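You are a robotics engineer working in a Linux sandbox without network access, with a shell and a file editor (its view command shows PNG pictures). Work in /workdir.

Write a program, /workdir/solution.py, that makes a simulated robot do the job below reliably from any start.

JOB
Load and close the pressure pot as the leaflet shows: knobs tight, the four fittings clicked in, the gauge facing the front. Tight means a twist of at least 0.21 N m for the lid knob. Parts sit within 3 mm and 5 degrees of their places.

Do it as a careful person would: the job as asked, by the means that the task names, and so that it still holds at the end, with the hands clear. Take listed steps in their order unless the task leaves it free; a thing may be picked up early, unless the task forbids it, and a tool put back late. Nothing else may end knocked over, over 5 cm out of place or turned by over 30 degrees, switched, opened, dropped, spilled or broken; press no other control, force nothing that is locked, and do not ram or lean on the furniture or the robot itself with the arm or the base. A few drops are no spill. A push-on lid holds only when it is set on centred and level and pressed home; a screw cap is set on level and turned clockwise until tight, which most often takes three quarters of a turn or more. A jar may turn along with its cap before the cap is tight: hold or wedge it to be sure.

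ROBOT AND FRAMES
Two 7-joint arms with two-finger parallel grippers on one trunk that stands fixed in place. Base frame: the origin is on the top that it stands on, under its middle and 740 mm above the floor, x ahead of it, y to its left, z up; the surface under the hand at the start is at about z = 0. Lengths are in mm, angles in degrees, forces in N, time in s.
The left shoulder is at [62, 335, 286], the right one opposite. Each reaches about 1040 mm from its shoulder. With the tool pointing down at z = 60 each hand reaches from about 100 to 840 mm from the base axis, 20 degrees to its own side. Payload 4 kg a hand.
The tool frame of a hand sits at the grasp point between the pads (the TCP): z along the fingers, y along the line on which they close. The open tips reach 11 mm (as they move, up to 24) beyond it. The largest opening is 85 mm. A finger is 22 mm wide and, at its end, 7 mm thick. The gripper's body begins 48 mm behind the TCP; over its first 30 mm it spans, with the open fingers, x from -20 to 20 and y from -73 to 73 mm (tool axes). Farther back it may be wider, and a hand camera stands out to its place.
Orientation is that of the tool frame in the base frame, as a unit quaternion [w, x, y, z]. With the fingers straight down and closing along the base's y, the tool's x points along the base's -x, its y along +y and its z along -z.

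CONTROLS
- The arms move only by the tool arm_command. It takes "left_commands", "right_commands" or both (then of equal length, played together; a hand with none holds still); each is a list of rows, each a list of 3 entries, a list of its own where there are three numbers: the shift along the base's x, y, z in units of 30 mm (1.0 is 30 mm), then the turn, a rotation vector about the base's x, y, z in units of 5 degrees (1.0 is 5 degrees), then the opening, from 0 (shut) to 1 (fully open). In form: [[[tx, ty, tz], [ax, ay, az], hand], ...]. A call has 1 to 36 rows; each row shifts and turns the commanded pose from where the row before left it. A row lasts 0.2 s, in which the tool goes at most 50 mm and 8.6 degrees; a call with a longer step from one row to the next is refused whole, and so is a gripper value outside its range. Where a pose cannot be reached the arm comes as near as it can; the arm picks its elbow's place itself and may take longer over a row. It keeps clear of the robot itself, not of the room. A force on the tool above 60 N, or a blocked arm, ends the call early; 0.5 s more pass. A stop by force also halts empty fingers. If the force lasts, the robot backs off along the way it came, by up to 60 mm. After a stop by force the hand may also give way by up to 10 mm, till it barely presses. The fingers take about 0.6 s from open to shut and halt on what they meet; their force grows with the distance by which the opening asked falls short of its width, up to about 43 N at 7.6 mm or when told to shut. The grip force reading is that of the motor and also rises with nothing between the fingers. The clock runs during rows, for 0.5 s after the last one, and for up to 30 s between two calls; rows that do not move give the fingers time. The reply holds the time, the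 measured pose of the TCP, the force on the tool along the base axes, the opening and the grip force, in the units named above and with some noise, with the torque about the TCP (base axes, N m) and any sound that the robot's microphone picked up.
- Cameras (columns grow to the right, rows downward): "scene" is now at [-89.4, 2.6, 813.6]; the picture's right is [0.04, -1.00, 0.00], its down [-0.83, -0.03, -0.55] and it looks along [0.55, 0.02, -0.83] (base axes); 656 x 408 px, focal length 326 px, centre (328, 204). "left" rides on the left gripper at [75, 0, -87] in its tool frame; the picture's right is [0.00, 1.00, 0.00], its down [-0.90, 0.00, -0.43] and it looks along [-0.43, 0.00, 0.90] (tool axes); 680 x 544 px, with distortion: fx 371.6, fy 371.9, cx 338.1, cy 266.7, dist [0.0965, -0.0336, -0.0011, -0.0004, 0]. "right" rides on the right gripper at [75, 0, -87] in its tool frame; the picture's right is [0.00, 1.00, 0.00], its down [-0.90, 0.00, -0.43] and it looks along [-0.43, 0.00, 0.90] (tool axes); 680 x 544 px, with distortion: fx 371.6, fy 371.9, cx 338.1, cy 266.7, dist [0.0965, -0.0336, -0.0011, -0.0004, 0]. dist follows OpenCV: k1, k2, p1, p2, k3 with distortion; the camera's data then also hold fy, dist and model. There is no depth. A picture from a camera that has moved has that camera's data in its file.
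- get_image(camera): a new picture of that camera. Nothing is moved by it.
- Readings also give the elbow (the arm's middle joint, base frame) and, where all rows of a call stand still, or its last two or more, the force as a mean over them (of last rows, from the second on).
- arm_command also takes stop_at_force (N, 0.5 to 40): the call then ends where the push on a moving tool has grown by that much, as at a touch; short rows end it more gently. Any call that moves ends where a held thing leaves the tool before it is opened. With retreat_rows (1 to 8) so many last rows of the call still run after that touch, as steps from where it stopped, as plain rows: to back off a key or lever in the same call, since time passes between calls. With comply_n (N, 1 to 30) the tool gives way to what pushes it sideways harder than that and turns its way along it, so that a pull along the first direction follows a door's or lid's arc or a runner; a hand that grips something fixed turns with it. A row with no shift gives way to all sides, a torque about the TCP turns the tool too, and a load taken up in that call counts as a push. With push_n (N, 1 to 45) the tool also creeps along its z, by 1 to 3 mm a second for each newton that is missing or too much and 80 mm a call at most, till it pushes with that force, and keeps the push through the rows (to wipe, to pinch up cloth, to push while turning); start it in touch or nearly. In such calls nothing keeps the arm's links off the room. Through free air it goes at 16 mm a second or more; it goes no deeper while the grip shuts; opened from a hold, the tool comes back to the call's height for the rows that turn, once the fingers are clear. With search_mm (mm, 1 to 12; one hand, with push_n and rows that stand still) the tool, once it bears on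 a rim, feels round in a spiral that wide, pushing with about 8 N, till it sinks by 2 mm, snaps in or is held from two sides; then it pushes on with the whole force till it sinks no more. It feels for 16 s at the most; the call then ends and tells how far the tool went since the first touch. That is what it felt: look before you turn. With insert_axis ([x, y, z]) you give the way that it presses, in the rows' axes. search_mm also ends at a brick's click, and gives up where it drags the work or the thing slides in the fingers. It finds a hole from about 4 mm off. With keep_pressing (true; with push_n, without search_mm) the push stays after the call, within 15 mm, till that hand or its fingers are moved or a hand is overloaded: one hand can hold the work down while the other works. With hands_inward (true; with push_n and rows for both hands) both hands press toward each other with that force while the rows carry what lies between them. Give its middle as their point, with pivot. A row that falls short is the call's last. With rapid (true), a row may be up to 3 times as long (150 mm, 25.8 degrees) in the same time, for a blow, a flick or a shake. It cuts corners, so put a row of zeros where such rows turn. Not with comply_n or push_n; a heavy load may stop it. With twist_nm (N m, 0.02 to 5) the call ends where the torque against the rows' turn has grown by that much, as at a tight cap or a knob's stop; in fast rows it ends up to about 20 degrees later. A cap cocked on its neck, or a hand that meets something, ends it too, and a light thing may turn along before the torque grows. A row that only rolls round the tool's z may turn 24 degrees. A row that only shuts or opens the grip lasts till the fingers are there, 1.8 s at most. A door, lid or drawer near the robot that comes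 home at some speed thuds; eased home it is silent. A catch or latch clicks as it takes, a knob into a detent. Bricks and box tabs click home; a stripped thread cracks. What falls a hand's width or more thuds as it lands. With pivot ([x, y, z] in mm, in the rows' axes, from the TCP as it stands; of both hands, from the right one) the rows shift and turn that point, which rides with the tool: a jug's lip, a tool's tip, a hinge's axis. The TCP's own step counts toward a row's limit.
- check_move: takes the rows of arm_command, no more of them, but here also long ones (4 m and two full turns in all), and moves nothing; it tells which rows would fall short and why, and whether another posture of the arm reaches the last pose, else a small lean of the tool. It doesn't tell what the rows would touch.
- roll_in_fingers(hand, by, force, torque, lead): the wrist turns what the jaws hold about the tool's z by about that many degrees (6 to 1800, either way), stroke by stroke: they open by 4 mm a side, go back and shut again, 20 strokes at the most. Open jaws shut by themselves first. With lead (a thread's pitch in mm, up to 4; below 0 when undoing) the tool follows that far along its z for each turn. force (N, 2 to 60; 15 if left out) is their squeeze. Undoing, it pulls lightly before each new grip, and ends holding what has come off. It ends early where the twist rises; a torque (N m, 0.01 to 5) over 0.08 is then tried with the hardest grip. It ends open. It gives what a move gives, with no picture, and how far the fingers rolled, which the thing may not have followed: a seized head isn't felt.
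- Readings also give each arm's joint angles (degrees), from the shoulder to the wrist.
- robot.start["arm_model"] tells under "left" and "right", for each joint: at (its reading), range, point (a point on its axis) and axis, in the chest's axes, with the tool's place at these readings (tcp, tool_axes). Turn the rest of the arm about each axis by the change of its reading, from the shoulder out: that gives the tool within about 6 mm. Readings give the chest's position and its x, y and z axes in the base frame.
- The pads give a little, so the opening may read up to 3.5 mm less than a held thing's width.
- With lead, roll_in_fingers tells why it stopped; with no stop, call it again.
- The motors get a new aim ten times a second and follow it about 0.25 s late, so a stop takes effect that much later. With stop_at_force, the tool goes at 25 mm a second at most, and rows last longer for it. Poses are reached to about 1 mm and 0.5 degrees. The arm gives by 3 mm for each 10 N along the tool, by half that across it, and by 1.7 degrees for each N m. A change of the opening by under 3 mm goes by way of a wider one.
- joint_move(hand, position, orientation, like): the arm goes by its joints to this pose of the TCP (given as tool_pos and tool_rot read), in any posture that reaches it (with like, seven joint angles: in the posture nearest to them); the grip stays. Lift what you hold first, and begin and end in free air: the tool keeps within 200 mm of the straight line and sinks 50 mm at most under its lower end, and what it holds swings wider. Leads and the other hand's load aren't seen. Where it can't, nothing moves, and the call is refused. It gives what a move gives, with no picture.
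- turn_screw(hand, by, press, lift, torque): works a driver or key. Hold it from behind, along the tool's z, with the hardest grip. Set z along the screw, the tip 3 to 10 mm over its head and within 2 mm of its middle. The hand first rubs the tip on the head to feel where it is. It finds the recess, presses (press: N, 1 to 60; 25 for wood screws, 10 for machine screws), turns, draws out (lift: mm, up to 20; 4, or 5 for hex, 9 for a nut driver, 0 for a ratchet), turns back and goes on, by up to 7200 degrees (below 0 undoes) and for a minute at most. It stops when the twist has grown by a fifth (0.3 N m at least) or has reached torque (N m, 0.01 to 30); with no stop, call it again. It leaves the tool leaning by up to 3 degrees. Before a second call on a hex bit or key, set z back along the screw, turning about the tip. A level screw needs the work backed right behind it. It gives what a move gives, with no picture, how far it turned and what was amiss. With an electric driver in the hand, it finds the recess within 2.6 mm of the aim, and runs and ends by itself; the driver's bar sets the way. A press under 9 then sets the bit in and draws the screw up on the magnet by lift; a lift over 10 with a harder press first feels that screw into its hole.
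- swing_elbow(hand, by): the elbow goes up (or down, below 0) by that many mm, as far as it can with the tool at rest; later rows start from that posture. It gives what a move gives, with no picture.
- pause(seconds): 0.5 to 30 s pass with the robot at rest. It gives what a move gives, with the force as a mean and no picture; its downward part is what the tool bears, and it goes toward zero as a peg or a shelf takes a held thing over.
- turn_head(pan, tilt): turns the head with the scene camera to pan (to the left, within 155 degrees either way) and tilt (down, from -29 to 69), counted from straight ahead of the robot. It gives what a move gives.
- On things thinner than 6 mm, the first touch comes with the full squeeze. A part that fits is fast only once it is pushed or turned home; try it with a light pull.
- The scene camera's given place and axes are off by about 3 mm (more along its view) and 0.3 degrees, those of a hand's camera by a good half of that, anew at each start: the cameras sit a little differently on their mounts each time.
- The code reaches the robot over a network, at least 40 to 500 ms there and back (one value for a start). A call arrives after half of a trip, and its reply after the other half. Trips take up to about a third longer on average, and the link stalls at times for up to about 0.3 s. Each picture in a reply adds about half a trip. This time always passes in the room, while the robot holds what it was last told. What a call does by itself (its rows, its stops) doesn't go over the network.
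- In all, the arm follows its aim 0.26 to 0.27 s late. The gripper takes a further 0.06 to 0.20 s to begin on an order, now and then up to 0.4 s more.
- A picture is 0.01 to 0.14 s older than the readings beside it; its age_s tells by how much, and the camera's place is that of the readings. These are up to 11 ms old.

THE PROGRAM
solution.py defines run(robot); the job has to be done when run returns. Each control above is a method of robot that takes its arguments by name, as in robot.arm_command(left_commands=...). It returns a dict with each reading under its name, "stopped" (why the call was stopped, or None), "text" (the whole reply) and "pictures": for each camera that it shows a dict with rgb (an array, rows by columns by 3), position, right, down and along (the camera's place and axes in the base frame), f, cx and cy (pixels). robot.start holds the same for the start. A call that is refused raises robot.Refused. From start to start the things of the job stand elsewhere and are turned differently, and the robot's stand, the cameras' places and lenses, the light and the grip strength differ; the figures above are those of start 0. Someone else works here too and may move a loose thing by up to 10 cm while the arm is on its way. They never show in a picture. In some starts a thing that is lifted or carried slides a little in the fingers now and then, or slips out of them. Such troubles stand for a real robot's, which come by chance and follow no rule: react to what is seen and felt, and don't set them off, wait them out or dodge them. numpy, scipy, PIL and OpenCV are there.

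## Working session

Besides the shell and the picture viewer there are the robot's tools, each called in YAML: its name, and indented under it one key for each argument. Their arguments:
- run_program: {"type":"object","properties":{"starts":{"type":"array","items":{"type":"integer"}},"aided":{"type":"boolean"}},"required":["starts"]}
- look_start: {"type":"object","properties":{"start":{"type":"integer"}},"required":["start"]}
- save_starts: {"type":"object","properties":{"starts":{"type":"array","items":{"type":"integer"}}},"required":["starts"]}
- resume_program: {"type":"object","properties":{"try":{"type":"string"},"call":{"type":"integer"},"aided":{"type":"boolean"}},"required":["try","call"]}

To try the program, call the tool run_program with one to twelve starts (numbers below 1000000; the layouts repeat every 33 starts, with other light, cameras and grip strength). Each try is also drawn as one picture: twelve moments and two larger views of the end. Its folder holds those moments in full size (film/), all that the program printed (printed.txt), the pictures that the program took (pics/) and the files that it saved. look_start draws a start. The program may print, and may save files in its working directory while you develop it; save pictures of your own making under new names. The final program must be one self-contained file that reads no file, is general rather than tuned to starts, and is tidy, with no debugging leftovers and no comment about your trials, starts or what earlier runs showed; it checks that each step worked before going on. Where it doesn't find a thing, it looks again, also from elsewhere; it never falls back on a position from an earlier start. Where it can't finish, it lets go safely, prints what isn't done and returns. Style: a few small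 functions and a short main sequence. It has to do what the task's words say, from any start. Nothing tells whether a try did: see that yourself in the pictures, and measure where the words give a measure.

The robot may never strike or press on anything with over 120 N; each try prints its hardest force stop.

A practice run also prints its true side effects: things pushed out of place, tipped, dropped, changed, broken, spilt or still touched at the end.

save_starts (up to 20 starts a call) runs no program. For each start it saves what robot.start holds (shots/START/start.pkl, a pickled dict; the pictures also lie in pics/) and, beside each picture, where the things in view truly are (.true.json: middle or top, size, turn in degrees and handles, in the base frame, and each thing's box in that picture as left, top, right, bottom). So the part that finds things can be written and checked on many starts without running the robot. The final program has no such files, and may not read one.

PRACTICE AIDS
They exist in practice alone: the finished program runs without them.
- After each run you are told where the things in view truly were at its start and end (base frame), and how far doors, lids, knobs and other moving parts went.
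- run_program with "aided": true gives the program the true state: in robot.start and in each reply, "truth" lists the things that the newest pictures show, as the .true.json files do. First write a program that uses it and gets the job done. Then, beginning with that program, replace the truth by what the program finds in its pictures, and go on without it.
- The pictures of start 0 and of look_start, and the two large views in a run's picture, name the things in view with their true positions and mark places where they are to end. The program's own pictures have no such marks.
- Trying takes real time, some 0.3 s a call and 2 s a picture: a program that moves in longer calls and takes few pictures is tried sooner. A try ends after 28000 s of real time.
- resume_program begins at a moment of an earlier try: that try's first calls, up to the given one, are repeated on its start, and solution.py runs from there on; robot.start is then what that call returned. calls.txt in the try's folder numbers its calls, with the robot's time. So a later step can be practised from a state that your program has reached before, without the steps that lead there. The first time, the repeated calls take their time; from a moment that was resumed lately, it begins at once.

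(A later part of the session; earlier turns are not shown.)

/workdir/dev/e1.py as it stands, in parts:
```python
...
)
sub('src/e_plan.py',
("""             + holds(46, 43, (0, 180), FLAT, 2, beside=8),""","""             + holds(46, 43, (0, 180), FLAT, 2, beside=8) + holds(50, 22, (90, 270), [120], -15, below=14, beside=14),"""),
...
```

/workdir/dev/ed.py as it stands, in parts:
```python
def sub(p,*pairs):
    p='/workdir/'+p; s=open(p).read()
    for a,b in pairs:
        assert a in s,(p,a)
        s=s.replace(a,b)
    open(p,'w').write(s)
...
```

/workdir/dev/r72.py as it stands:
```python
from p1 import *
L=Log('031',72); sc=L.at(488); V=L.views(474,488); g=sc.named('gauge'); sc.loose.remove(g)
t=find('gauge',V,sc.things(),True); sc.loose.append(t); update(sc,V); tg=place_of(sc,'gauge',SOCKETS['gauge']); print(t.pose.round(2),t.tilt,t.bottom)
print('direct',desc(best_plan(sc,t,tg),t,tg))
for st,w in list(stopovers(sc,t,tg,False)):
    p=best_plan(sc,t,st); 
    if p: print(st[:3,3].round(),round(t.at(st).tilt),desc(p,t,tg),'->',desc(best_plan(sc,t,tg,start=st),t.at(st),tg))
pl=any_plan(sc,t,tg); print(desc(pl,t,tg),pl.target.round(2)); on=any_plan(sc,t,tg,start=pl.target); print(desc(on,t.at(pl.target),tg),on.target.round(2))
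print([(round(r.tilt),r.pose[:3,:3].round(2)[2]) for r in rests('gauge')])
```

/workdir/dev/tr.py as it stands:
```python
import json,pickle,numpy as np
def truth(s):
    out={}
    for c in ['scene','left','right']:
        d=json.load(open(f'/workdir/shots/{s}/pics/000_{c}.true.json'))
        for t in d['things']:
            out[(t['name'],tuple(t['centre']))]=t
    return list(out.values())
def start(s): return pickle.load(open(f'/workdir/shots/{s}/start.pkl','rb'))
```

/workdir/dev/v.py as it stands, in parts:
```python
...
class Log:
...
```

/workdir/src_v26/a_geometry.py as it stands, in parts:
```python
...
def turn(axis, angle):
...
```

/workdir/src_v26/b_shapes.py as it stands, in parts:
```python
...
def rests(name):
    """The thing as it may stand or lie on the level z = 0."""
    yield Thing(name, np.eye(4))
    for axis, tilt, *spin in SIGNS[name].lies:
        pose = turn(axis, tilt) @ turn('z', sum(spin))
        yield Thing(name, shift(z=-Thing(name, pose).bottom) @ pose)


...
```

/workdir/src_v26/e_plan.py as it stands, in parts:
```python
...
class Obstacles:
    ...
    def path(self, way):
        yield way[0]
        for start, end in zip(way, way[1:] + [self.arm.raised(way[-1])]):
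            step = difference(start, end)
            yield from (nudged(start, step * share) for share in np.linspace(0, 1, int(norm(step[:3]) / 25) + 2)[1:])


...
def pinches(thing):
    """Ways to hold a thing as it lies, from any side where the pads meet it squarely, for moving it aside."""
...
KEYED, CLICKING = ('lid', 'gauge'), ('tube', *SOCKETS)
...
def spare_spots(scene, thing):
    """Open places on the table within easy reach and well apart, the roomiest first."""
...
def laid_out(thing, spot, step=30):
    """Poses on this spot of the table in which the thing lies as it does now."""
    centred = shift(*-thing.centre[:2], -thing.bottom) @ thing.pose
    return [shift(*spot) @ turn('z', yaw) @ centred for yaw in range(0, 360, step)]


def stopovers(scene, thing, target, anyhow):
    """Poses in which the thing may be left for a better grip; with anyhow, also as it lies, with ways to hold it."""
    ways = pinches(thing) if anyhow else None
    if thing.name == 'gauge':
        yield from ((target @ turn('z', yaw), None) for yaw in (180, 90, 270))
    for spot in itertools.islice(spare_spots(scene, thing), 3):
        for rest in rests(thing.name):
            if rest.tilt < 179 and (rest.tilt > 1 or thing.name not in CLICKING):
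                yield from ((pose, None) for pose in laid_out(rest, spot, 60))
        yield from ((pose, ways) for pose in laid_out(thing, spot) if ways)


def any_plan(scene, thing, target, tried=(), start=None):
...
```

```bash
cd /workdir; python3 - <<'E'
import sys; sys.path.insert(0,'dev')
from ed import sub
sub('src/e_plan.py',("""    ways = pinches(thing) if anyhow else None
    if thing.name == 'gauge':
        yield from ((target @ turn('z', yaw), None) for yaw in (180, 90, 270))
    for spot in itertools.islice(spare_spots(scene, thing), 3):
        for rest in rests(thing.name):
            if rest.tilt < 179 and (rest.tilt > 1 or thing.name not in CLICKING):
                yield from ((pose, None) for pose in laid_out(rest, spot, 60))
        yield from ((pose, ways) for pose in laid_out(thing, spot) if ways)
""","""    if thing.name == 'gauge':
        yield from ((target @ turn('z', yaw), None) for yaw in (180, 90, 270))
    spots = list(itertools.islice(spare_spots(scene, thing), 3))
    for spot, rest in itertools.product(spots, rests(thing.name)):
        if rest.tilt < 179 and (rest.tilt > 1 or thing.name not in CLICKING):
            yield from ((pose, None) for pose in laid_out(rest, spot, 60))
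    if anyhow and (ways := pinches(thing)):
        yield from ((pose, ways) for spot in spots for pose in laid_out(thing, spot))
"""))
E
cat dev/build.sh; sed -n 1,30p dev/p1.py; sed -n 1,60p dev/v.py; cat src/f_job.py
```

```text
cd /workdir; cat src/[a-f]_*.py > solution.py; [ "$1" = final ] || cat dev/tail.py >> solution.py; [ "$1" = drop ] && cat dev/inject.py >> solution.py; python3 -c "import solution" && wc -l solution.py
from v import *
import tr
def scene_of(s):
    robot=types.SimpleNamespace(start=tr.start(s)); sc=Scene(robot)
    K,M=pickle.load(open(f'known{s}.pkl','rb'))
    for n,p in K[1:]: (sc.fixed if n=='pot' else sc.loose).append(Thing(n,p))
    tk=sc.cloud(); sc.table=cv2.convexHull(np.float32(tk[tk[:,2]<30,:2])); return sc
def desc(pl,t,tg):
    if pl is None: return '!!'+t.name
    g=t.pose@pl.grip; e=pl.target@pl.grip
    return f'{t.name[:4]} {pl.arm.side[0]} c{pl.cost:.1f} l{angle_between(-g[:3,2],UP):.0f}/{angle_between(-e[:3,2],UP):.0f}'+(' side' if pl.retreat[2]<.999 else '')+(f' R{t.at(pl.target).tilt:.0f}' if not in_place(t.at(pl.target),tg) else '')
JOB=[(n,(0,0)) for n in ('bottle','strainer','seal','lid')]+[('knob',s) for s in STUDS]+[('tube',(0,0))]+list(SOCKETS.items())
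if __name__=='__main__':
  for s in map(int,sys.argv[1:]):
    sc=scene_of(s); pot=sc.named('pot').pose; out=[]; t0=time.time()
    for n,xy in JOB:
        t=[x for x in sc.loose if x.name==n][0]
        if t.tilt>12 and n not in KEYED: t.pose=shift(*t.pose[:3,3])@turn('z',heading(t.pose[:3,2]))@turn('y',t.tilt)
        tg=pot@shift(*xy,SEATS[n][0]); pl=any_plan(sc,t,tg,[])
        if pl is None or pl.cost>4: out.append(desc(pl,t,tg))
        sc.loose.remove(t); sc.placed.append(Thing(n,tg,True))
    print(s,' | '.join(out),f'{time.time()-t0:.0f}s',flush=True)
import sys,time,os,types
for f in ('a_geometry','b_shapes','c_vision','d_arm','e_plan','f_job'): exec(compile(open(f'/workdir/src/{f}.py').read(),f'/workdir/src/{f}.py','exec'))
np.set_printoptions(suppress=True,linewidth=200)
import lg,pickle; from mont import mont
cv2.setNumThreads(1)
NAMES={'sealant bottle':'bottle','neck strainer':'strainer','lid seal':'seal','pot lid':'lid','lid knob':'knob','dip tube':'tube','pressure gauge':'gauge','safety valve':'valve','air regulator':'regulator','strainer rack':'block','fittings rack':'rack','tube stand':'stand','leaflet':'leaflet'}
MID={'bottle':(0,0,56.5),'strainer':(0,0,47.5),'seal':(0,0,3.5),'lid':(-13,0,19),'knob':(0,0,11.5),'tube':(0,0,78),'gauge':(0,0,33.7),'valve':(0,0,24),'regulator':(0,0,26),'block':(0,0,43),'rack':(0,0,12.5),'stand':(0,0,70),'leaflet':(98,0,133),'rest':(0,0,6)}
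SYM={'lid':360,'knob':60,'gauge':360,'block':90,'rack':180,'leaflet':360,'rest':180}
PAL=np.array([(0,0,0),(0,0,255),(0,255,0),(255,0,160),(255,0,0),(255,128,0),(255,255,0),(170,130,0),(110,60,20),(40,40,40),(255,255,255),(140,150,160),(150,135,110),(215,200,160)],np.uint8)
def qpose(p,q):
    T=shift(*p); T[:3,:3]=Rotation.from_quat([*q[1:],q[0]]).as_matrix(); return T
def err(t,truth):
    c=[x for x in truth if NAMES.get(x['name'])==t.name]
    if not c: return f'{t.name}@{t.pose[:3,3].round(1)} y{heading(t.pose[:3,0]):.1f}'
    m=apply(t.pose,MID[t.name]); x=min(c,key=lambda x:norm(m-x['centre'])); d=m-x['centre']
    S=SYM.get(t.name); dy=(heading(-t.pose[:3,1])+(90 if t.name=='rack' else 0)-x['yaw']+S/2)%S-S/2 if S else 0
    return f'{"!!" if norm(d)>5 or abs(dy)>10 or abs(t.tilt-x["tilt"])>6 else ""}{t.name} {d[0]:.1f},{d[1]:.1f},{d[2]:.1f}'+(f' y{dy:.0f}' if S else '')+(f' t{t.tilt:.0f}/{x["tilt"]}' if max(t.tilt,x['tilt'])>1 else '')
def draw(things,v,crop=None,size=300,classes=False):
    im=(PAL[v.open] if classes else v.rgb).copy(); lo=np.zeros(2); z=1
    if crop is not None:
        uv=np.vstack([u for _,u in v.layers(crop)]); c=(uv.min(0)+uv.max(0))/2; r=np.ptp(uv,axis=0).max()/2+12; lo=c-r; z=size/(2*r)
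        im=cv2.warpAffine(im,np.array([[z,0,-lo[0]*z],[0,z,-lo[1]*z]]),(size,size),flags=cv2.INTER_NEAREST if classes else cv2.INTER_CUBIC)
    for t in things:
        P=outline(t,v)[0]
        if len(P):
            for u in (v.project(apply(t.pose,P))-lo)*z: cv2.circle(im,tuple(np.round(u*8).astype(int)),5,(255,0,255),-1,cv2.LINE_AA,3)
    return im
def crops(t,V,known,n=7,size=200):
    for v in V: v.discount([k for k in known if k is not t])
    W=sorted(V,key=lambda v:-agreement(t,[v])[1])[:n]
    return [draw([t],v,t,size) for v in W],[draw([],v,t,size,True) for v in W]

class Log:
    def __init__(L,run,s):
        L.start,L.C,L.S=lg.read(run,s); L.start['pictures']={c:{'rgb':cv2.imread(f'/workdir/runs/{int(run):03d}_start{s}/pics/000_{c}.png')[...,::-1]} for c in ('left','right')}; L.robot=types.SimpleNamespace(start=L.start,Refused=KeyError); L.scene=Scene(L.robot)
    def at(L,n):
        "scene as last saved before call n, arms as at call n"
        k=max([k for k in L.S if k<=n],default=None); sc=L.scene=Scene(L.robot)
        if k:
            d=L.S[k]
            for part in ('fixed','loose','placed'): setattr(sc,part,[Thing(*t) for t in d[part]])
            for a,(m,o) in zip(sc.arms,d['arms']): a.mount,a.opening=m,o
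            sc.busy=sc.arms[d['busy']]; sc.wood=d['wood']; sc.rests=L.S[min(L.S)]['wood']; sc.table=d.get('table'); tk=sc.cloud(); sc.table=cv2.convexHull(np.float32(tk[tk[:,2]<30,:2])) if sc.table is None else sc.table
        for a in sc.arms: a.reply=L.reply(n)
        return sc
    def reply(L,n):
        while n and L.C[n][0]=='get_image': n-=1
        return L.C[n][2] if n else L.start
    def view(L,n):
        side,p=lg.pic(L.C[n]); a=L.scene.arms[side=='right']; old=a.reply; a.reply=L.reply(n); v=View(p,a); a.reply=old; v.n=n; return v
    def views(L,a,b): return [L.view(n) for n in range(a,min(b+1,len(L.C))) if L.C[n][0]=='get_image']
    def truth(L,a,b=None):
        T={}
        for n in range(a,min((b or a)+1,len(L.C))):
            for t in lg.truth(L.C[n]): T[(t['name'],*np.round(np.array(t['centre'])/8))]=t
        return list(T.values())
# ---------------------------------------------------------------- finding things

STOCK = 'leaflet lid seal rack block bottle stand strainer tube regulator valve gauge knob knob knob'.split()
# Where the left hand looks (the right one mirrors it): spot and heading; then the distance and slant for all of them.
MIDDLE = [(400, 400, 40), (620, 100, 20), (480, 250, 90), (250, 80, 170), (280, 330, 250)], 520, 20
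OUTSKIRTS = [(0, 120, 180), (30, 620, 135), (330, 720, 90), (680, 580, 50), (820, 200, 20)], 600, 35


def overview(scene, swing=0, parts=(MIDDLE,)):
    """Views of these parts of the table from high up, by both hands."""
    views = []
    for arm, (stations, distance, slant) in itertools.product(scene.arms, parts):
        for x, y, yaw in stations:
            pose = viewpoint((x, y * arm.sign, 0), distance, yaw * arm.sign + swing, slant)
            if arm.strain(pose) < 3:
                with contextlib.suppress(Failed):
                    travel(scene, arm, pose)
                    views.append(arm.look())
    return views


def look_at(scene, arm, target, distance, count, views=()):
    """Adds views of the target from free and different sides, till there are so many."""
    views, obstacles, options = list(views), Obstacles(scene, arm), []
    higher = obstacles.points[:3, obstacles.points[2] > target[2] + 25].T - target
    for yaw, slant, farther in itertools.product(range(0, 360, 30), (22, 35, 48), (0, 90, 180)):
        pose = viewpoint(target, distance + farther, yaw, slant)
        if arm.lowest(pose) > scene.headroom - 20 and (cost := obstacles.risk([pose], 85, 3)) < 3:
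            ray = (apply(pose, CAMERA) - target) / (distance + farther)
            hidden = np.any((norm(np.cross(higher, ray), axis=1) < 24) & (higher @ ray < distance))
            options.append((cost + 3 * hidden + abs(slant - 38) / 50 + farther / 60, ray, pose))

    def total(option):
        cost, ray, pose = option
        likeness = sum(max(0, 1 - angle_between(ray, view.pose[:3, 3] - target) / 65) for view in views)
        return cost + 4 * likeness + np.abs(arm.posture(pose) - arm.posture(arm.pose)).max() / 200

    while options and len(views) < count:
        with contextlib.suppress(Failed):
            travel(scene, arm, options.pop(np.argmin([total(option) for option in options]))[2])
            views.append(arm.look())
    return views


def look_round(scene, pot):
    return [view for arm in reversed(scene.arms) for view in look_at(scene, arm, apply(pot.pose, (0, 0, 110)), 315, 3)]


def take_stock(scene):
    """Finds the pot, calibrates both hands on it, and finds everything else."""
    views = overview(scene)
    pot = find('pot', views, scene.things()) or find('pot', views := views + overview(scene, 30), scene.things())
    if pot is None:
        raise Failed('the pot is not to be seen')
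    views += look_round(scene, pot)
    calibrate(scene.arms, [view for view in views if view.shows(pot.centre)], pot)
    for view in views:
        view.adjust()
    scene.fixed.append(pot)
    for _ in range(2):  # what is known after the first round no longer confuses the search for its neighbours
        update(scene, views)
    taken = scene.cloud()
    scene.table = cv2.convexHull(np.float32(taken[taken[:, 2] < 30, :2]))
    scene.rests = np.vstack([scene.wood] + [thing.surface for thing in scene.loose if thing.name in ('lid', 'seal')])


def update(scene, views, lost=None):
    """Forgets loose things that the views refute and searches them for what is missing, hardest for the lost one."""
    for thing in list(scene.loose):
        if not thing.sunk and any(view.shows(thing.centre) for view in views):
            discount(scene, thing, views)
            if refuted(thing, views, .15) and refuted(settled(thing, views), views):
                scene.loose.remove(thing)
    for k, name in enumerate(STOCK):
        if [thing.name for thing in scene.things()].count(name) <= STOCK[:k].count(name):
            if thing := find(name, views, scene.things(), name == lost):
                scene.loose.append(thing)
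    for view in views:
        view.discount(scene.things())
    cells, share = votes(views, 'wood', 12)
    scene.wood = cells[share > .6]


def discount(scene, thing, views):
    for view in views:
        view.discount([] if thing.sunk else scene.things(but=thing))


def refit(scene, thing, views):
    """A known thing fitted anew to these views."""
    discount(scene, thing, views)
    tilt = 2 if thing.name in ('seal', 'lid', 'knob') else .1
    return fitted(thing, views, (3, 3, 3, tilt, tilt, 8), (4, 3, 2, 1)) if thing.sunk else settled(thing, views)


def examine(scene, arm, guess):
    """Looks closely where a loose thing is thought to be. Returns what is found there, if anything, and the views."""
    views, thing = [], None
    for count, hard in (2 if guess.tilt < 20 else 3, False), (4, True):
        if not (views := look_at(scene, arm, guess.centre, 280 if guess.sunk else 300, count, views)):
            break
        discount(scene, guess, views)
        if guess.sunk:
            if confirmed(thing := refit(scene, climbed(guess, views, 80) if hard else guess, views), views):
                break
        if hard or not guess.sunk:
            if thing := find(guess.name, views, scene.things(but=guess), hard, [Thing(guess.name, guess.pose)]):
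                break
    scene.loose.remove(guess)
    scene.loose += [thing] * bool(thing)
    if views:
        update(scene, views)
    return thing, views


def search_widely(scene, name, swing):
    update(scene, overview(scene, swing, (MIDDLE, OUTSKIRTS)) + look_round(scene, scene.named('pot')), lost=name)


def locate(scene, name, target, swing):
    """Finds a loose part and returns it with close views of it. If it is lost, it may have fallen into its place,
    or else lie anywhere on the table."""
    searches = [lambda: scene.loose.append(Thing(name, target, True)), lambda: search_widely(scene, name, swing)]
    for _ in range(6):
        while not (guesses := [thing for thing in scene.loose if thing.name == name]) and searches:
            searches.pop(0)()
        if not guesses:
            break
        guess = min(guesses, key=lambda thing: norm(thing.pose[:3, 3] - target[:3, 3]))
        plan = Plan(0, scene.busy) if guess.sunk else best_plan(scene, guess, target)
        arm = plan.arm if plan else min(scene.arms, key=lambda arm: norm(arm.shoulder - guess.centre))
        thing, views = examine(scene, arm, guess)
        if thing in scene.loose and norm(thing.centre - guess.centre) < 60:
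            return thing, views
    raise Failed(f'the {name} is not to be seen')


def in_place(thing, target):
    """Whether all visible points of the thing are near enough to where they belong."""
    offset = inv(target) @ thing.pose
    if thing.name not in KEYED:
        offset = offset @ turn('z', -heading(offset[:2, 0]))
    points = np.vstack([solid.points for solid in thing.solids])
    return norm(apply(offset, points) - points, axis=1).max() < SEATS[thing.name].tolerance


# ---------------------------------------------------------------- picking and placing

# Where a part is tried after it has missed its hole: along the pads, in which it may have slid, and across them.
PROBES = (0, 0), (2.6, 0), (-2.6, 0), (0, 2), (0, -2), (5.2, 0), (-5.2, 0), (7.8, 0), (-7.8, 0)


def pick(scene, thing, plan, views):
    """Checks from just above that the thing is still there, grips it and lifts it clear."""
    arm = plan.arm
    arm.grip(plan.opening)
    travel(scene, arm, way_out(arm, thing.pose @ plan.grip, 15, plan.retreat)[2])
    discount(scene, thing, last := [arm.look()])
    now = fitted(thing, last, (5, 5, .01, .01, .01, 5), (5, 3, 2, 1))
    if refuted(now, last, .2) and support(now, last) < .5 or norm(now.centre - thing.centre) > 6:
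        raise Failed(f'the {thing.name} has moved')
    if norm(difference(thing.pose, better := refit(scene, thing, views + last).pose)) < 8:
        thing.pose = better
    grasp, lifted, clear = way_out(arm, thing.pose @ plan.grip, 15, plan.retreat)
    try:
        arm.move(clear)
        arm.move(lifted, 5, stop_at_force=8)
        arm.creep(grasp)
        arm.grip(0)
        if not -3.5 < arm.width - plan.width < 5:
            raise Failed(f'the fingers did not close on the {thing.name}')
    except Failed:
        let_go(arm, plan.opening, plan.retreat)
        raise
    arm.held, arm.held_width = Thing(thing.name, inv(plan.grip)), arm.width
    for pose in way_out(arm, grasp, lift_for(thing), plan.retreat)[1:]:
        arm.move(pose, 12)


def let_go(arm, opening, direction=UP):
    """Opens the fingers and draws the hand clear."""
    arm.grip(opening)
    for pose in way_out(arm, arm.pose, 15, direction)[1:]:
        arm.slide(pose, 15)


def seat(arm, place):
    """Lowers the held part till the tool is at its place, feeling for the way in. The part stays in the hand."""
    name = arm.held.name
    rim = depth = SEATS[name].depth
    sideways = turn('z', heading(place[:3, 1]) - 90)[:3, :2]

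    def height():
        return arm.pose[2, 3] - place[2, 3]

    def astray():
        return norm(arm.pose[:2, 3] - place[:2, 3]) > 11

    def home(slack):
        return 'snap' in arm.heard if name in CLICKING else rim - height() > depth - slack and not astray()

    for probe in PROBES:
        aim, arm.heard = shift(*sideways @ probe) @ place, ''
        if not arm.slide(shift(z=rim + 6) @ aim, 5, stop_at_force=5):
            arm.settle(shift(z=rim + 6) @ aim)
            arm.slide(shift(z=-4) @ aim, 4, stop_at_force=5)
        rim, before = max(rim, height()), 42
        while name in ('lid', 'knob', *CLICKING) and not home(2) and height() < before - 2 and not astray():
            before = height()
            arm.command([STILL] * 4, push_n=18, search_mm=4, insert_axis=[0, 0, -1])
        if home(SEATS[name].slack):
            return
        arm.move(shift(z=rim + 6 - height()) @ arm.pose, 8)
    raise Failed(f'the {name} does not go into its place')


def set_down(arm):
    """Sets the held thing down right below the hand."""
    with contextlib.suppress(Failed):
        arm.slide(shift(z=-2 - arm.lowest(arm.pose)) @ arm.pose, 4, stop_at_force=4)
    let_go(arm, arm.held_width + 12)


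def put_aside(scene, arm, thing):
    """Lays the held thing, as it lay before, on the first spare spot that the arm gets to."""
    obstacles, grip = Obstacles(scene, arm, thing), inv(arm.held.pose)
    for spot in itertools.islice(spare_spots(scene, thing), 3):
        ways = [way_out(arm, shift(z=5) @ pose @ grip, 15) for pose in laid_out(thing, spot)]
        if arm.held and (safest := cheapest(obstacles, [(0, way) for way in ways], arm.width + 12, np.inf)[1]):
            with contextlib.suppress(Failed):
                travel(scene, arm, safest[1][2])
                break
    if arm.held:
        set_down(arm)


def transfer(scene, thing, views, plan, target):
    """Picks the thing up and leaves it where the plan says, or after a mishap on the spare spot.
    Tells whether it has gone into its place."""
    arm, arm.released = plan.arm, None
    try:
        pick(scene, thing, plan, views)
        if norm(plan.target[:3, 3] - target[:3, 3]) > 1:
            travel(scene, arm, way_out(arm, plan.target @ plan.grip, 15)[2])
            set_down(arm)
            return False
        travel(scene, arm, arm.within_reach(shift(z=SEATS[thing.name].depth + 50) @ plan.target @ plan.grip))
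        seat(arm, plan.target @ plan.grip)
        let_go(arm, arm.width + 9)
        return 'pop' not in arm.heard
    finally:
        if arm.held:
            put_aside(scene, arm, thing)
        if arm.released:
            thing.pose, thing.sunk = landing(arm.released, target)


def landing(thing, target):
    """Where to look for a thing that has left the hand: in its place if it was near it, else on the table below."""
    if norm(thing.pose[:2, 3] - target[:2, 3]) < 70 and thing.pose[2, 3] > target[2, 3] - 15:
        return shift(*target[:3, 3]) @ turn('z', heading(thing.pose[:3, 0])), True
    return shift(z=-thing.bottom) @ thing.pose, False


def place_of(scene, name, spot=(0, 0)):
    """The pose in which a part belongs; the spot is in the frame of the pot or, for the fittings, of the lid."""
    pot = scene.named('pot')
    x, y, _ = apply((scene.named('lid') if name in CLICKING else pot).pose, (*spot, 0))
    return shift(x, y, SEATS[name].foot) @ turn('z', heading(pot.pose[:3, 0]))


def install(scene, name, spot=(0, 0)):
    """Fetches a part and puts it in its place, till a close look shows it there."""
    target, tried, seated = place_of(scene, name, spot), [], False
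    for attempt in range(20):
        if attempt - len(tried) > 4:  # so many attempts did not even get as far as a grip
            break
        try:
            thing, views = locate(scene, name, target, swing=(-1) ** attempt * 5 * (attempt % 7))
            if in_place(thing, target) and (seated or name not in CLICKING):
                scene.loose.remove(thing)
                return scene.placed.append(Thing(name, thing.pose, True))
            if not (plan := any_plan(scene, thing, target, tried)):
                raise Failed(f'there is no safe grip on the {name}')
            tried, seated = tried + [(thing.pose @ plan.grip, plan.opening)], False
            seated = transfer(scene, thing, views, plan, target)
        except Failed as trouble:
            print(f'{trouble}; trying again')
    raise Failed(f'the {name} could not be put in')


# ---------------------------------------------------------------- the knobs

TIGHT = .34  # N m: well over the 0.21 that are asked, as the torque reading is noisy
PITCH, STROKE = 1.25, 240


def screw(arm, angle, pace, **options):
    """Turns the tool clockwise by pace degrees a row, following the thread. Tells whether it was stopped."""
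    return arm.command([(0, 0, -pace * PITCH / 360, 0, 0, -pace)] * max(1, round(angle / pace)), **options)


def run_down(arm):
    """Spins the gripped knob down to just above the lid."""
    for _ in range(5):
        if screw(arm, STROKE, 20, twist_nm=.25):
            return
        arm.grip(46)
        arm.command([(0, 0, 0, 0, 0, STROKE / 12)] * 12)
        arm.grip(0)
    screw(arm, 180, 6, twist_nm=.25)


def nip_up(arm):
    """Turns the gripped knob for at most a stroke, till it is tight. Tells whether it was tight already."""
    start = arm.pose
    for _ in range(12):
        arm.command([(0, 0, 0, 0, 0, -1)] * 2 + [STILL] * 3)
        turned = (heading((inv(start) @ arm.pose)[:2, 0]) + 20) % 360 - 20
        if arm.twist > TIGHT or turned > STROKE - 10:
            break
        if arm.twist < .1:
            screw(arm, STROKE - 5 - turned, 2.5, twist_nm=.2)
    return arm.twist > TIGHT and turned < 12


def work_knob(scene, knob, action):
    """Grips a knob on its stud from above, with the wrist wound back for a full stroke, and does the action."""
    studs = apply(scene.named('pot').pose, [(*stud, knob.pose[2, 3]) for stud in STUDS])
    stud = studs[norm(studs - knob.centre, axis=1).argmin()]
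    grip = grip_pose((0, 0, 16), 31.5, below=5)
    poses = [shift(*stud) @ turn('z', heading(knob.pose[:3, 0]) + spin) @ grip for spin in FLATS]

    def cost(arm, pose):
        wound = abs(arm.posture(pose)[6] * arm.sign + STROKE / 2) / 10
        return wound + (arm is not scene.busy) + arm.strain(pose @ turn('z', STROKE / 2))

    arm, pose = min(itertools.product(scene.arms, poses), key=lambda choice: cost(*choice))
    arm.grip(46)
    travel(scene, arm, shift(z=30) @ pose)
    arm.creep(pose)
    arm.grip(0)
    result = action(arm)
    knob.pose = arm.pose @ inv(grip)
    let_go(arm, 46)
    return result


def tighten_knobs(scene):
    """Runs all knobs down, then tightens them in rounds till each holds the twist without turning."""
    knobs = [thing for thing in scene.placed if thing.name == 'knob']
    for knob in knobs:
        work_knob(scene, knob, run_down)
    if not any(all([work_knob(scene, knob, nip_up) for knob in knobs]) for _ in range(8)):
        raise Failed('the knobs do not get tight')
    lid = scene.named('lid')
    lid.pose = refit(scene, lid, look_at(scene, scene.busy, lid.centre, 280, 3)).pose
    if not in_place(lid, place_of(scene, 'lid')):
        raise Failed('the lid does not sit right')


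# ---------------------------------------------------------------- the job

def run(robot):
    scene = Scene(robot)
    steps = [('finding the parts', take_stock)]
    steps += [(name, install, name) for name in ('bottle', 'strainer', 'seal', 'lid')]
    steps += [('knob', install, 'knob', stud) for stud in STUDS] + [('tightening the knobs', tighten_knobs)]
    steps += [('tube', install, 'tube')] + [(name, install, name, socket) for name, socket in SOCKETS.items()]
    try:
        while steps:
            _, step, *arguments = steps[0]
            step(scene, *arguments)
            del steps[0]
    except (Failed, robot.Refused) as trouble:
        print(f'Stopped: {trouble}. Not done:', ', '.join(title for title, *_ in steps))
    with contextlib.suppress(Failed, robot.Refused):
        scene.busy.grip(scene.busy.width + 10)
        cross(scene, scene.busy, scene.busy.rest)
```

```bash
cd /workdir/dev; time python3 r72.py 2>&1 | tail -22; cat all.sh; cat short2.py; nproc
```

```text
[232. 159.   8.] 83 gaug r c14.7 l12/3 R83 -> !!gauge
[625.  40.   8.] 83 gaug r c14.7 l12/3 R83 -> !!gauge
[612.  61.   8.] 83 gaug r c14.7 l12/3 R83 -> !!gauge
[588.  61.   8.] 83 gaug r c14.7 l12/3 R83 -> !!gauge
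[575.  40.   8.] 83 gaug r c14.9 l12/3 R83 -> !!gauge
[588.  19.   8.] 83 gaug r c14.9 l12/3 R83 -> gaug l c5.1 l63/20
[612.  19.   8.] 83 gaug r c14.7 l12/3 R83 -> !!gauge
[ 385. -360.    8.] 83 gaug r c16.2 l12/3 R83 -> !!gauge
[ 372. -339.    8.] 83 gaug r c15.7 l12/3 R83 -> !!gauge
[ 348. -339.    8.] 83 gaug r c15.2 l12/3 R83 -> !!gauge
[ 335. -360.    8.] 83 gaug r c15.1 l12/3 R83 -> !!gauge
[ 348. -381.    8.] 83 gaug r c15.3 l12/3 R83 -> !!gauge
[ 372. -381.    8.] 83 gaug r c15.8 l12/3 R83 -> gaug l c4.6 l63/20
gaug r c14.9 l12/3 R83 [[ -0.1   0.9   0.5 587.6]
 [ -0.1  -0.5   0.9  18.6]
 [  1.    0.    0.1   7.9]
 [  0.    0.    0.    1. ]]
gaug l c5.1 l63/20 [[  1.    0.    0.  459.3]
 [ -0.    1.   -0.  -29.8]
 [  0.    0.    1.  145. ]
 [  0.    0.    0.    1. ]]
[(0, array([0., 0., 1.])), (83, array([-1. ,  0. ,  0.1])), (83, array([1. , 0. , 0.1])), (65, array([0. , 0.9, 0.4])), (65, array([ 0. , -0.9,  0.4]))]
export OMP_NUM_THREADS=1 OPENBLAS_NUM_THREADS=1; (python3 $1 3 4 5 7 8 11 > o1.txt 2>&1 &  python3 $1 14 18 20 21 29 30 > o2.txt 2>&1; wait); cat o1.txt o2.txt
_inst0=_inst
def tighten_knobs(scene):
    lid = scene.named('lid'); lid.pose = refit(scene, lid, look_at(scene, scene.busy, lid.centre, 280, 3)).pose
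def install(sc,n,*a):
    if n=='knob': return
    if _I.rng is None: _I.rng=np.random.default_rng(int(abs(sc.named('pot').pose[0,3])*1e4))
    _I.left=int(_I.rng.integers(1,3)) if n in CLICKING else None; _I.k=0; _I.n0=_D.n
    try: _inst0(sc,n,*a)
    except (Failed,TimeoutError) as e:
        if n not in CLICKING: raise Failed(str(e))
        print('GAVE UP',n,e)
    finally: _I.left=_I.share=None
_ov=search_widely
def search_widely(*a):
    _I.k+=1
    if _I.k>1: raise TimeoutError('practice budget used up')
    return _ov(*a)
_lo=locate
def locate(*a,**k):
    if _D.n-_I.n0>200: raise TimeoutError('practice budget used up')
    return _lo(*a,**k)
_wrap('detour',lambda r,*a:r and _say('DETOUR',[p[:3,3].round() for p in (a[1],*r,a[2])]))
2
real	0m43.322s
user	0m42.504s
sys	0m0.441s
```

```bash
cd /workdir; bash dev/build.sh final; cp solution.py dev/final_v27.py; cp -r src src_v27; bash dev/build.sh drop; cat dev/short2.py >> solution.py; python3 -c "import solution"
```

```text
1476 solution.py
1585 solution.py
```

run_program:
  starts: [72,34]
  aided: true

```text
start 72: the program ran to its end; ended at 1254 s after 503 calls; force stops 0; side effects: none; picture: runs/032_start72/film.png
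truly, at the start (base frame, mm): sealant bottle middle [155.0, 165.0, 57.0], turned 166.0 degrees; neck strainer middle [309.0, 225.0, 48.0], turned -117.0 degrees; lid seal middle [418.0, 169.0, 16.0], turned -82.0 degrees; pot lid middle [248.0, -354.0, 25.0], turned -108.0 degrees; lid knob middle [290.0, 45.0, 12.0], turned -102.0 degrees; lid knob middle [241.0, -16.0, 12.0], turned -170.0 degrees; lid knob middle [323.0, -100.0, 12.0], turned -57.0 degrees; dip tube middle [475.0, 304.0, 90.0], turned -110.0 degrees; pressure gauge middle [432.0, -203.0, 34.0], turned -121.0 degrees; safety valve middle [550.0, 31.0, 24.0], turned -61.0 degrees; air regulator middle [438.0, -140.0, 26.0], turned -66.0 degrees; leaflet middle [670.0, -312.0, 133.0], turned -93.0 degrees; seal rest middle [418.0, 169.0, 6.0], turned -82.0 degrees; fittings rack middle [485.0, -270.0, 13.0], turned -90.0 degrees; strainer rack middle [340.0, 305.0, 43.0], turned -90.0 degrees; tube stand middle [475.0, 304.0, 70.0], turned -110.0 degrees
truly, at the end (base frame, mm): pot lid middle [408.0, -30.0, 154.0], turned -90.0 degrees; lid knob middle [290.0, 45.0, 12.0], turned -102.0 degrees; lid knob middle [241.0, -16.0, 12.0], turned -170.0 degrees; lid knob middle [323.0, -100.0, 12.0], turned -57.0 degrees; dip tube middle [420.0, -30.0, 123.0], turned -175.0 degrees; pressure gauge middle [461.0, -31.0, 179.0], turned -89.0 degrees; safety valve middle [397.0, -63.0, 169.0], turned -18.0 degrees; air regulator middle [397.0, 3.0, 171.0], turned -140.0 degrees; strainer rack middle [340.0, 305.0, 43.0], turned -90.0 degrees
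the bottle slipped out of the fingers; trying again
the tube slipped out of the fingers; trying again
the regulator slipped out of the fingers; trying again
the valve slipped out of the fingers; trying again
the gauge slipped out of the fingers; trying again

start 34: the program ran to its end; ended at 1672 s after 534 calls; force stops 0; side effects: none; picture: runs/032_start34/film.png
truly, at the start (base frame, mm): sealant bottle middle [569.0, 335.0, 57.0], turned 175.0 degrees; neck strainer middle [477.0, 203.0, 48.0], turned -151.0 degrees; lid seal middle [339.0, 249.0, 16.0], turned -76.0 degrees; pot lid middle [296.0, -197.0, 30.0], turned 61.0 degrees; lid knob middle [333.0, 123.0, 12.0], turned -104.0 degrees; lid knob middle [267.0, 130.0, 12.0], turned -115.0 degrees; lid knob middle [237.0, 40.0, 12.0], turned 73.0 degrees; dip tube middle [429.0, 407.0, 90.0], turned -70.0 degrees; pressure gauge middle [432.0, -43.0, 34.0], turned 157.0 degrees; safety valve middle [335.0, 45.0, 24.0], turned -158.0 degrees; air regulator middle [542.0, -246.0, 26.0], turned -177.0 degrees; seal rest middle [339.0, 249.0, 6.0], turned -76.0 degrees; strainer rack middle [340.0, 405.0, 43.0], turned -90.0 degrees; tube stand middle [429.0, 407.0, 70.0], turned -70.0 degrees; lid rest middle [309.0, -152.0, 6.0], turned -111.0 degrees; fittings rack middle [485.0, -170.0, 13.0], turned -90.0 degrees
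truly, at the end (base frame, mm): lid seal middle [420.0, 70.0, 132.0], turned 11.0 degrees; pot lid middle [407.0, 69.0, 154.0], turned -90.0 degrees; lid knob middle [333.0, 123.0, 12.0], turned -104.0 degrees; lid knob middle [267.0, 130.0, 12.0], turned -115.0 degrees; lid knob middle [237.0, 40.0, 12.0], turned 73.0 degrees; dip tube middle [419.0, 69.0, 123.0], turned 151.0 degrees; pressure gauge middle [460.0, 69.0, 179.0], turned -90.0 degrees; safety valve middle [396.0, 36.0, 169.0], turned -30.0 degrees; air regulator middle [535.0, -195.0, 12.0], turned 158.0 degrees; strainer rack middle [340.0, 405.0, 43.0], turned -90.0 degrees; tube stand middle [429.0, 407.0, 70.0], turned -70.0 degrees
the tube slipped out of the fingers; trying again
the regulator slipped out of the fingers; trying again
there is no safe grip on the regulator; trying again
there is no safe grip on the regulator; trying again
there is no safe grip on the regulator; trying again
there is no safe grip on the regulator; trying again
there is no safe grip on the regulator; trying again
GAVE UP regulator the regulator could not be put in
the valve slipped out of the fingers; trying again
the gauge slipped out of the fingers; trying again
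there is no safe grip on the gauge; trying again
there is no safe grip on the gauge; trying again
there is no safe grip on the gauge; trying again
```

```bash
cd /workdir; grep -n -i "regul\|gauge" runs/032_start34/printed.txt | cut -c1-200 | head -70; ls runs/032_start34/pics | tail -5; cat src/d_arm.py
```

```text
2:the regulator slipped out of the fingers; trying again
3:there is no safe grip on the regulator; trying again
4:there is no safe grip on the regulator; trying again
5:there is no safe grip on the regulator; trying again
6:there is no safe grip on the regulator; trying again
7:there is no safe grip on the regulator; trying again
8:GAVE UP regulator the regulator could not be put in
10:the gauge slipped out of the fingers; trying again
11:there is no safe grip on the gauge; trying again
12:there is no safe grip on the gauge; trying again
13:there is no safe grip on the gauge; trying again
567_left.png
588_left.json
588_left.png
590_left.json
590_left.png
# ---------------------------------------------------------------- arms

DOWN = turn('y', 180)
UP = np.array([0, 0, 1.0])
UPPER_ARM, FOREARM, HAND = 421, 314, 309.5
# The camera, its module, the wrist, and the hand's body, which is round.
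HAND_BOXES = [(-59, 99, -22, 22, -142, -81), (27, 80, -50, 50, -168, -139), (-53, 53, -53, 53, -360, -245),
              (-41, 41, -41, 41, -245, -92)]
TRAVEL_LEVEL = 290
STILL = np.zeros(6)


class Failed(Exception):
    """A step did not work out."""


class Arm:
    """One arm with its hand and camera. What it holds is a thing whose pose is in the tool's frame."""

    def __init__(self, robot, side):
        self.robot, self.side, self.sign, self.reply = robot, side, 1 if side == 'left' else -1, robot.start
        self.shoulder = np.array([60, 330 * self.sign, 286])
        self.rest = shift(300, 480 * self.sign, 430) @ turn('z', 90 * self.sign) @ DOWN
        self.mount, self.beige, self.opening = MOUNT, table_tint(robot.start['pictures'][side]['rgb']), 85
        self.held, self.held_width, self.released, self.heard = None, 0, None, ''

    @property
    def pose(self):
        T = shift(*self.reply[self.side + '_tool_pos'])
        T[:3, :3] = Rotation.from_quat(np.roll(self.reply[self.side + '_tool_rot'], -1)).as_matrix()
        return T

    @property
    def width(self):
        return self.reply[self.side + '_grip_width']

    @property
    def twist(self):
        """The torque against a clockwise turn."""
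        return self.reply[self.side + '_torque'][2]

    def frames(self, joints):
        """The frames of the upper arm, the forearm and the tool at these joint angles."""
        j1, j2, j3, j4, j5, j6, j7 = joints * np.array([self.sign, 1] * 3 + [self.sign])
        upper = shift(*self.shoulder) @ turn('z', -j1) @ turn('y', j2)
        fore = upper @ shift(z=UPPER_ARM) @ turn('z', j3) @ turn('y', j4)
        wrist = fore @ shift(z=FOREARM) @ turn('z', j5) @ turn('y', j6)
        return upper, fore, wrist @ shift(z=HAND) @ turn('z', j7 + 180)

    def posture(self, pose):
        """The joint angles for a tool pose, with the elbow up."""
        wrist = apply(pose, (0, 0, -HAND)) - self.shoulder
        j4 = np.arccos(np.clip((wrist @ wrist - UPPER_ARM ** 2 - FOREARM ** 2) / (2 * UPPER_ARM * FOREARM), -1, 1))
        j2 = angle_between(wrist, UP) - heading((UPPER_ARM + FOREARM * np.cos(j4), FOREARM * np.sin(j4)))
        R = (turn('z', heading(wrist)) @ turn('y', j2 + np.degrees(j4))).T @ pose @ turn('z', 180)
        side = 1 if R[0, 2] >= 0 else -1
        j5, j6, j7 = heading(side * R[:2, 2]), side * angle_between(R[:3, 2], UP), heading(side * R[2, :2] * [-1, 1])
        return np.array([-heading(wrist), j2, 0, np.degrees(j4), j5, j6, j7]) * ([self.sign, 1] * 3 + [self.sign])

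    def strain(self, pose):
        """A cost that grows near the joints' limits, the wrist's singularity and far out to the side, where a wall
        may be; infinite out of reach."""
        j1, j2, _, j4, j5, j6, j7 = self.posture(pose)
        room = np.r_[125 - abs(j1), j2 + 40, j4 - 15, 141 - j4, 105 - abs(j5), 112 - abs(j6), abs(j6), 160 - abs(j7)]
        aside = max(abs(pose[1, 3]), abs(apply(pose, (0, 0, -HAND))[1]), 520) - 520
        return np.inf if room.min() < 0 else np.sum(np.maximum(1 - room / 30, 0) ** 2) + aside / 30

    def within_reach(self, pose):
        """The pose, drawn level toward the shoulder as far as need be."""
        x, y, z = apply(pose, (0, 0, -HAND)) - self.shoulder
        excess = max(0, 1 - np.sqrt(max(722 ** 2 - z ** 2, 0) / (x * x + y * y)))
        return shift(-x * excess, -y * excess) @ pose

    def lowest(self, pose):
        """The height of the lowest point of the hand and of what it holds."""
        points = corners(finger_boxes(0) + finger_boxes(self.opening) + HAND_BOXES)
        return apply(pose, points if self.held is None else np.vstack([points, self.held.points]))[:, 2].min()

    def raised(self, pose, level=TRAVEL_LEVEL):
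        """The pose lifted to the level on its way up; it leans less and moves outward if the joints call for that."""
        outward, axis = (pose[:3, 3] - self.shoulder) * [1, 1, 0], np.cross(UP, pose[:3, 2])
        easing = np.r_[outward * 120 / norm(outward), axis * angle_between(pose[:3, 2], -UP) / (norm(axis) + 1e-9)]
        for share in np.linspace(0, 1, 6):
            high = nudged(pose, easing * share)
            high = self.within_reach(shift(z=max(0, max(level, TRAVEL_LEVEL) - self.lowest(high))) @ high)
            if self.strain(high) < np.inf:
                break
        if level >= TRAVEL_LEVEL:
            return high
        return nudged(pose, difference(pose, high) * np.interp(level, [self.lowest(pose), self.lowest(high)], [0, 1]))

    def swung_out(self, pose, limit):
        """The pose turned round the shoulder till the arm points inward by no more than the limit."""
        angle = max(0, self.posture(pose)[0] - limit) * self.sign
        return shift(*self.shoulder) @ turn('z', angle) @ shift(*-self.shoulder) @ pose

    def sweep(self, start, goal, count):
        """Tool poses along the way that the joints take from start to goal."""
        postures = np.linspace(self.posture(start), self.posture(goal), count + 1)[1:]
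        return [self.frames(joints)[2] for joints in postures]

    def call(self, control, **arguments):
        """Runs a control and tells whether it was stopped. Fails if what the hand held is gone."""
        self.reply = control(**arguments)
        self.heard += ' '.join(line for line in self.reply['text'].splitlines() if line.startswith('heard'))
        if self.held and (self.width < self.held_width / 3 or 'left the tool' in str(self.reply['stopped'])):
            name = self.held.name
            self.grip(self.held_width + 20)
            raise Failed(f'the {name} slipped out of the fingers')
        return bool(self.reply['stopped'])

    def command(self, steps, **options):
        """Plays steps (a shift and a rotation vector each) as rows, and tells whether it was stopped."""
        rows = [[(s[:3] / 30).tolist(), (s[3:] / 5).tolist(), self.opening / 85] for s in np.array(steps, float)]
        return any(self.call(self.robot.arm_command, **{self.side + '_commands': rows[i:i + 36]}, **options)
                   for i in range(0, len(rows), 36))

    def grip(self, opening):
        if opening > 0 and self.held:
            self.held, self.released = None, self.held.at(self.pose @ self.held.pose)
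        self.opening = float(min(opening, 85))
        self.command([STILL])

    def slide(self, goal, pace=40, **options):
        """Moves in a straight line, by pace mm a row, and tells whether it was stopped."""
        step = difference(self.pose, goal)
        count = int(max(norm(step[:3]) / pace, norm(step[3:]) / 8)) + 1
        return self.command([step / count] * count + [STILL] * 2, **options)

    def move(self, goal, pace=40, **options):
        if self.slide(goal, pace, **options) or norm(difference(self.pose, goal)[:3]) > 12:
            raise Failed(f'the {self.side} arm was held up')

    def creep(self, goal, force=8):
        """Moves exactly to the goal; fails at the first touch."""
        self.move(goal, 5, stop_at_force=force)
        self.settle(goal)

    def settle(self, goal):
        """Takes up what little the tool is off the goal."""
        for _ in range(3):
            if norm((step := difference(self.pose, goal))[:3]) > .5:
                self.command([step * .75, STILL, STILL])

    def fly(self, goal):
        """Moves by the joints, in pieces short enough for the way to be known."""
        way = [pose[:3, 3] for pose in [self.pose] + self.sweep(self.pose, goal, 6)]
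        pieces = int(norm(np.diff(way, axis=0), axis=1).sum() / 450) + 1
        for pose in self.sweep(self.pose, goal, pieces)[:-1] + [goal]:
            try:
                self.swing(pose)
            except self.robot.Refused:
                self.unwind()
                for between in self.sweep(self.pose, pose, 4)[:-1] + [pose]:
                    self.move(between)

    def swing(self, pose):
        quaternion = np.roll(Rotation.from_matrix(pose[:3, :3]).as_quat(), 1)
        if self.call(self.robot.joint_move, hand=self.side, position=pose[:3, 3].tolist(),
                     orientation=quaternion.tolist(), like=self.posture(pose).tolist()):
            raise Failed(f'the {self.side} arm was held up')

    def unwind(self):
        """Returns to the elbow-up posture if straight moves have led the arm out of it."""
        if np.abs(self.posture(self.pose) - self.reply[self.side + '_joint angles']).max() > 70:
            with contextlib.suppress(self.robot.Refused):
                self.swing(self.pose)

    def look(self):
        return View(self.robot.get_image(camera=self.side)['pictures'][self.side], self)


def viewpoint(target, distance, yaw, slant):
    """The tool pose whose camera sees the target clear of the fingers, at this slant from the vertical."""
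    return (shift(*target) @ turn('z', yaw) @ turn('y', -slant) @ shift(z=distance)
            @ turn('y', 13) @ DOWN @ shift(*-CAMERA))
```

```bash
cd /workdir; ls -l --time-style=full-iso runs/032_start72 runs/032_start34 | cut -c24-120; cd dev; cat > r34.py <<'E'
from p1 import *
L=Log('032',34)
ims=[n for n in range(1,len(L.C)) if L.C[n][0]=='get_image']
last=None
for n in ims:
    T=[t for t in lg.truth(L.C[n]) if t['name'] in ('air regulator','pressure gauge')]
    s=[(t['name'][:5],np.round(t['centre']).tolist(),t['tilt']) for t in T]
    if s and s!=last: print(n,s)
    last=s or last
print(sorted(L.S))
E
python3 r34.py | tail -50; cat tail.py | head -60
```

```text
t    12567 1970-01-01 00:00:00.000000000 +0000 calls.txt
t     4096 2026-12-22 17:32:27.534190120 +0000 film
t  1420158 1970-01-01 00:00:00.000000000 +0000 film.png
t 45561121 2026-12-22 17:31:13.692568321 +0000 log.pkl
t    12288 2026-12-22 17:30:58.497552863 +0000 pics
t      671 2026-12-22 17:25:37.722208524 +0000 printed.txt
t    81372 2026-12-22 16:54:23.866218617 +0000 solution.py
t     6679 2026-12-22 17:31:13.692568321 +0000 trace.txt



t    11741 1970-01-01 00:00:00.000000000 +0000 calls.txt
t     4096 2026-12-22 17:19:29.282225070 +0000 film
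t  1428743 1970-01-01 00:00:00.000000000 +0000 film.png
t 39403227 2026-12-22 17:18:21.569044358 +0000 log.pkl
t    12288 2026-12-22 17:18:06.505455452 +0000 pics
t      259 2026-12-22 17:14:29.221045026 +0000 printed.txt
t    81372 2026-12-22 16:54:23.656958197 +0000 solution.py
t     7639 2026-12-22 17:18:21.569044358 +0000 trace.txt
4 [('press', [432.0, -43.0, 34.0], 0), ('air r', [542.0, -246.0, 26.0], 0)]
250 [('press', [432.0, -43.0, 34.0], 0), ('air r', [535.0, -195.0, 12.0], 86)]
423 [('press', [521.0, 33.0, 11.0], 90), ('air r', [535.0, -195.0, 12.0], 86)]
496 [('press', [539.0, 290.0, 11.0], 90), ('air r', [535.0, -195.0, 12.0], 86)]
530 [('press', [460.0, 69.0, 179.0], 0), ('air r', [535.0, -195.0, 12.0], 86)]
[50, 82, 110, 142, 180, 225, 305, 397]


# ======== development only
import pickle as _pk, time as _tm, traceback as _tb
np.set_printoptions(suppress=True,linewidth=200,precision=1)
_N={'sealant bottle':'bottle','neck strainer':'strainer','lid seal':'seal','pot lid':'lid','lid knob':'knob','dip tube':'tube','pressure gauge':'gauge','safety valve':'valve','air regulator':'regulator','strainer rack':'block','fittings rack':'rack','tube stand':'stand','leaflet':'leaflet'}
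_MID={'bottle':(0,0,56.5),'strainer':(0,0,47.5),'seal':(0,0,3.5),'lid':(-13,0,19),'knob':(0,0,11.5),'tube':(0,0,78),'gauge':(0,0,33.7),'valve':(0,0,24),'regulator':(0,0,26),'block':(0,0,43),'rack':(0,0,12.5),'stand':(0,0,70),'leaflet':(98,0,133)}
_SYM={'lid':360,'knob':60,'gauge':360,'block':90,'rack':180,'leaflet':360}
class _D: t=0; n=0; truth=[]; f=None; log=None; scene=None; ck=None
def _say(*a): print(f'[{_D.n} t{_D.t:.0f}]',*a,file=_D.f,flush=True)
def _err(t):
    m=apply(t.pose,_MID.get(t.name,(0,0,0))); head=f'{t.name}@{m.round().astype(int)} t{t.tilt:.0f}'
    c=[x for x in _D.truth if _N.get(x['name'])==t.name]
    if not c: return head
    x=min(c,key=lambda x:norm(m-x['centre'])); d=m-x['centre']; S=_SYM.get(t.name)
    dy=(heading(-t.pose[:3,1])+(90 if t.name=='rack' else 0)-x['yaw']+S/2)%S-S/2 if S else 0
    return head+f'/{x["tilt"]} err{d}'+(f' y{dy:.0f}' if S else '')
class _Proxy:
    def __init__(s,r): s.r=r; s.start=r.start; s.Refused=r.Refused; _pk.dump({k:v for k,v in r.start.items() if k!='pictures'},_D.log)
    def __getattr__(s,name):
        def f(**k):
            try: rep=getattr(s.r,name)(**k)
            except s.r.Refused as e:
                _say('REFUSED',name,e,np.round(k.get('like',[]))); _pk.dump((name,k,str(e)),_D.log); raise
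            _D.n+=1; _D.t=rep.get('time',_D.t); d=dict(rep)
            if rep.get('pictures'):
                d['pictures']={c:{**{a:b for a,b in p.items() if a!='rgb'},'jpg':cv2.imencode('.png',p['rgb'][...,::-1])[1]} for c,p in rep['pictures'].items()}
                t=rep.get('truth'); _D.truth=(t['things'] if isinstance(t,dict) else t) or []
            _pk.dump((name,k,d),_D.log); _D.log.flush()
            ex=[l[:95] for l in rep['text'].split('\n') if l and not l.startswith(('left_','right_','chest','head ','time','truth','left j','right j','stops so'))]
            if ex and name!='get_image':
                side=k.get('hand') or ('left' if 'left_commands' in k else 'right')
                _say('  ',{a:b for a,b in k.items() if a in('stop_at_force','twist_nm','push_n')} or name,np.array(rep[side+'_tool_pos']),'f',np.array(rep[side+'_wrist_force']),[l.replace('the force on the tool changed by as much as was asked','touch').replace('the torque grew by the amount asked','twist').split('; the comm')[0] for l in ex])
            return rep
        return f
def _wrap(name,after=None,before=None):
    f=globals()[name]
    def g(*a,**k):
        if before: before(*a)
        try: r=f(*a,**k)
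        except Failed as e: _say('FAILED in',name,':',e); raise
        if after: after(r,*a)
        return r
    globals()[name]=g
def _held(arm): return _err(Thing(arm.held.name,arm.pose@arm.held.pose))
def _ag(t,v): a=agreement(t,v); return f'[{a[0]/max(a[1],.01):.2f} {a[1]:.1f} {support(t,v):.2f}]'
def _keep(scene,*a):
    _D.scene=scene
    _pk.dump(('scene',_D.n,dict(fixed=[(t.name,t.pose,t.sunk) for t in scene.fixed],loose=[(t.name,t.pose,t.sunk) for t in scene.loose],placed=[(t.name,t.pose,t.sunk) for t in scene.placed],arms=[(x.mount,x.opening) for x in scene.arms],busy=scene.arms.index(scene.busy),wood=scene.wood,table=scene.table)),_D.log); _D.log.flush()
_wrap('take_stock',lambda r,sc:_say('stock pot',sc.named('pot').pose[:3,3],round(heading(sc.named('pot').pose[:3,0]),1),[difference(MOUNT,a.mount) for a in sc.arms],'n',len(sc.loose),'BAD' *(len(sc.loose)<15)))
_wrap('overview',None,lambda *a:_say('overview'))
_wrap('install',None,lambda sc,n,*a:(_keep(sc),_say('=====',n)))
_wrap('tighten_knobs',None,lambda sc:(_keep(sc),_say('===== tighten')))
_wrap('locate',lambda r,sc,*a:(discount(sc,r[0],r[1]),_say('located',_err(r[0]),_ag(r[0],r[1]))))
_wrap('pick',None,lambda sc,t,pl,v:_say('plan',pl.arm.side,f'c{pl.cost:.1f} w{pl.width:.0f}+{pl.opening-pl.width:.0f} lean {angle_between(-(t.pose@pl.grip)[:3,2],UP):.0f}/{angle_between(-(pl.target@pl.grip)[:3,2],UP):.0f}','side' if pl.retreat[2]<.999 else '',pl.target[:3,3].round()))
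_wrap('seat',lambda r,arm,p:_say('seated',difference(p,arm.pose)[:3]),lambda arm,p:_say('held w',arm.width,_held(arm)))
def _mis(t,g):
    o=inv(g)@t.pose
    if t.name not in KEYED: o=o@turn('z',-heading(o[:2,0]))
    P=np.vstack([s.points for s in t.solids]); return round(norm(apply(o,P)-P,axis=1).max(),1)
```

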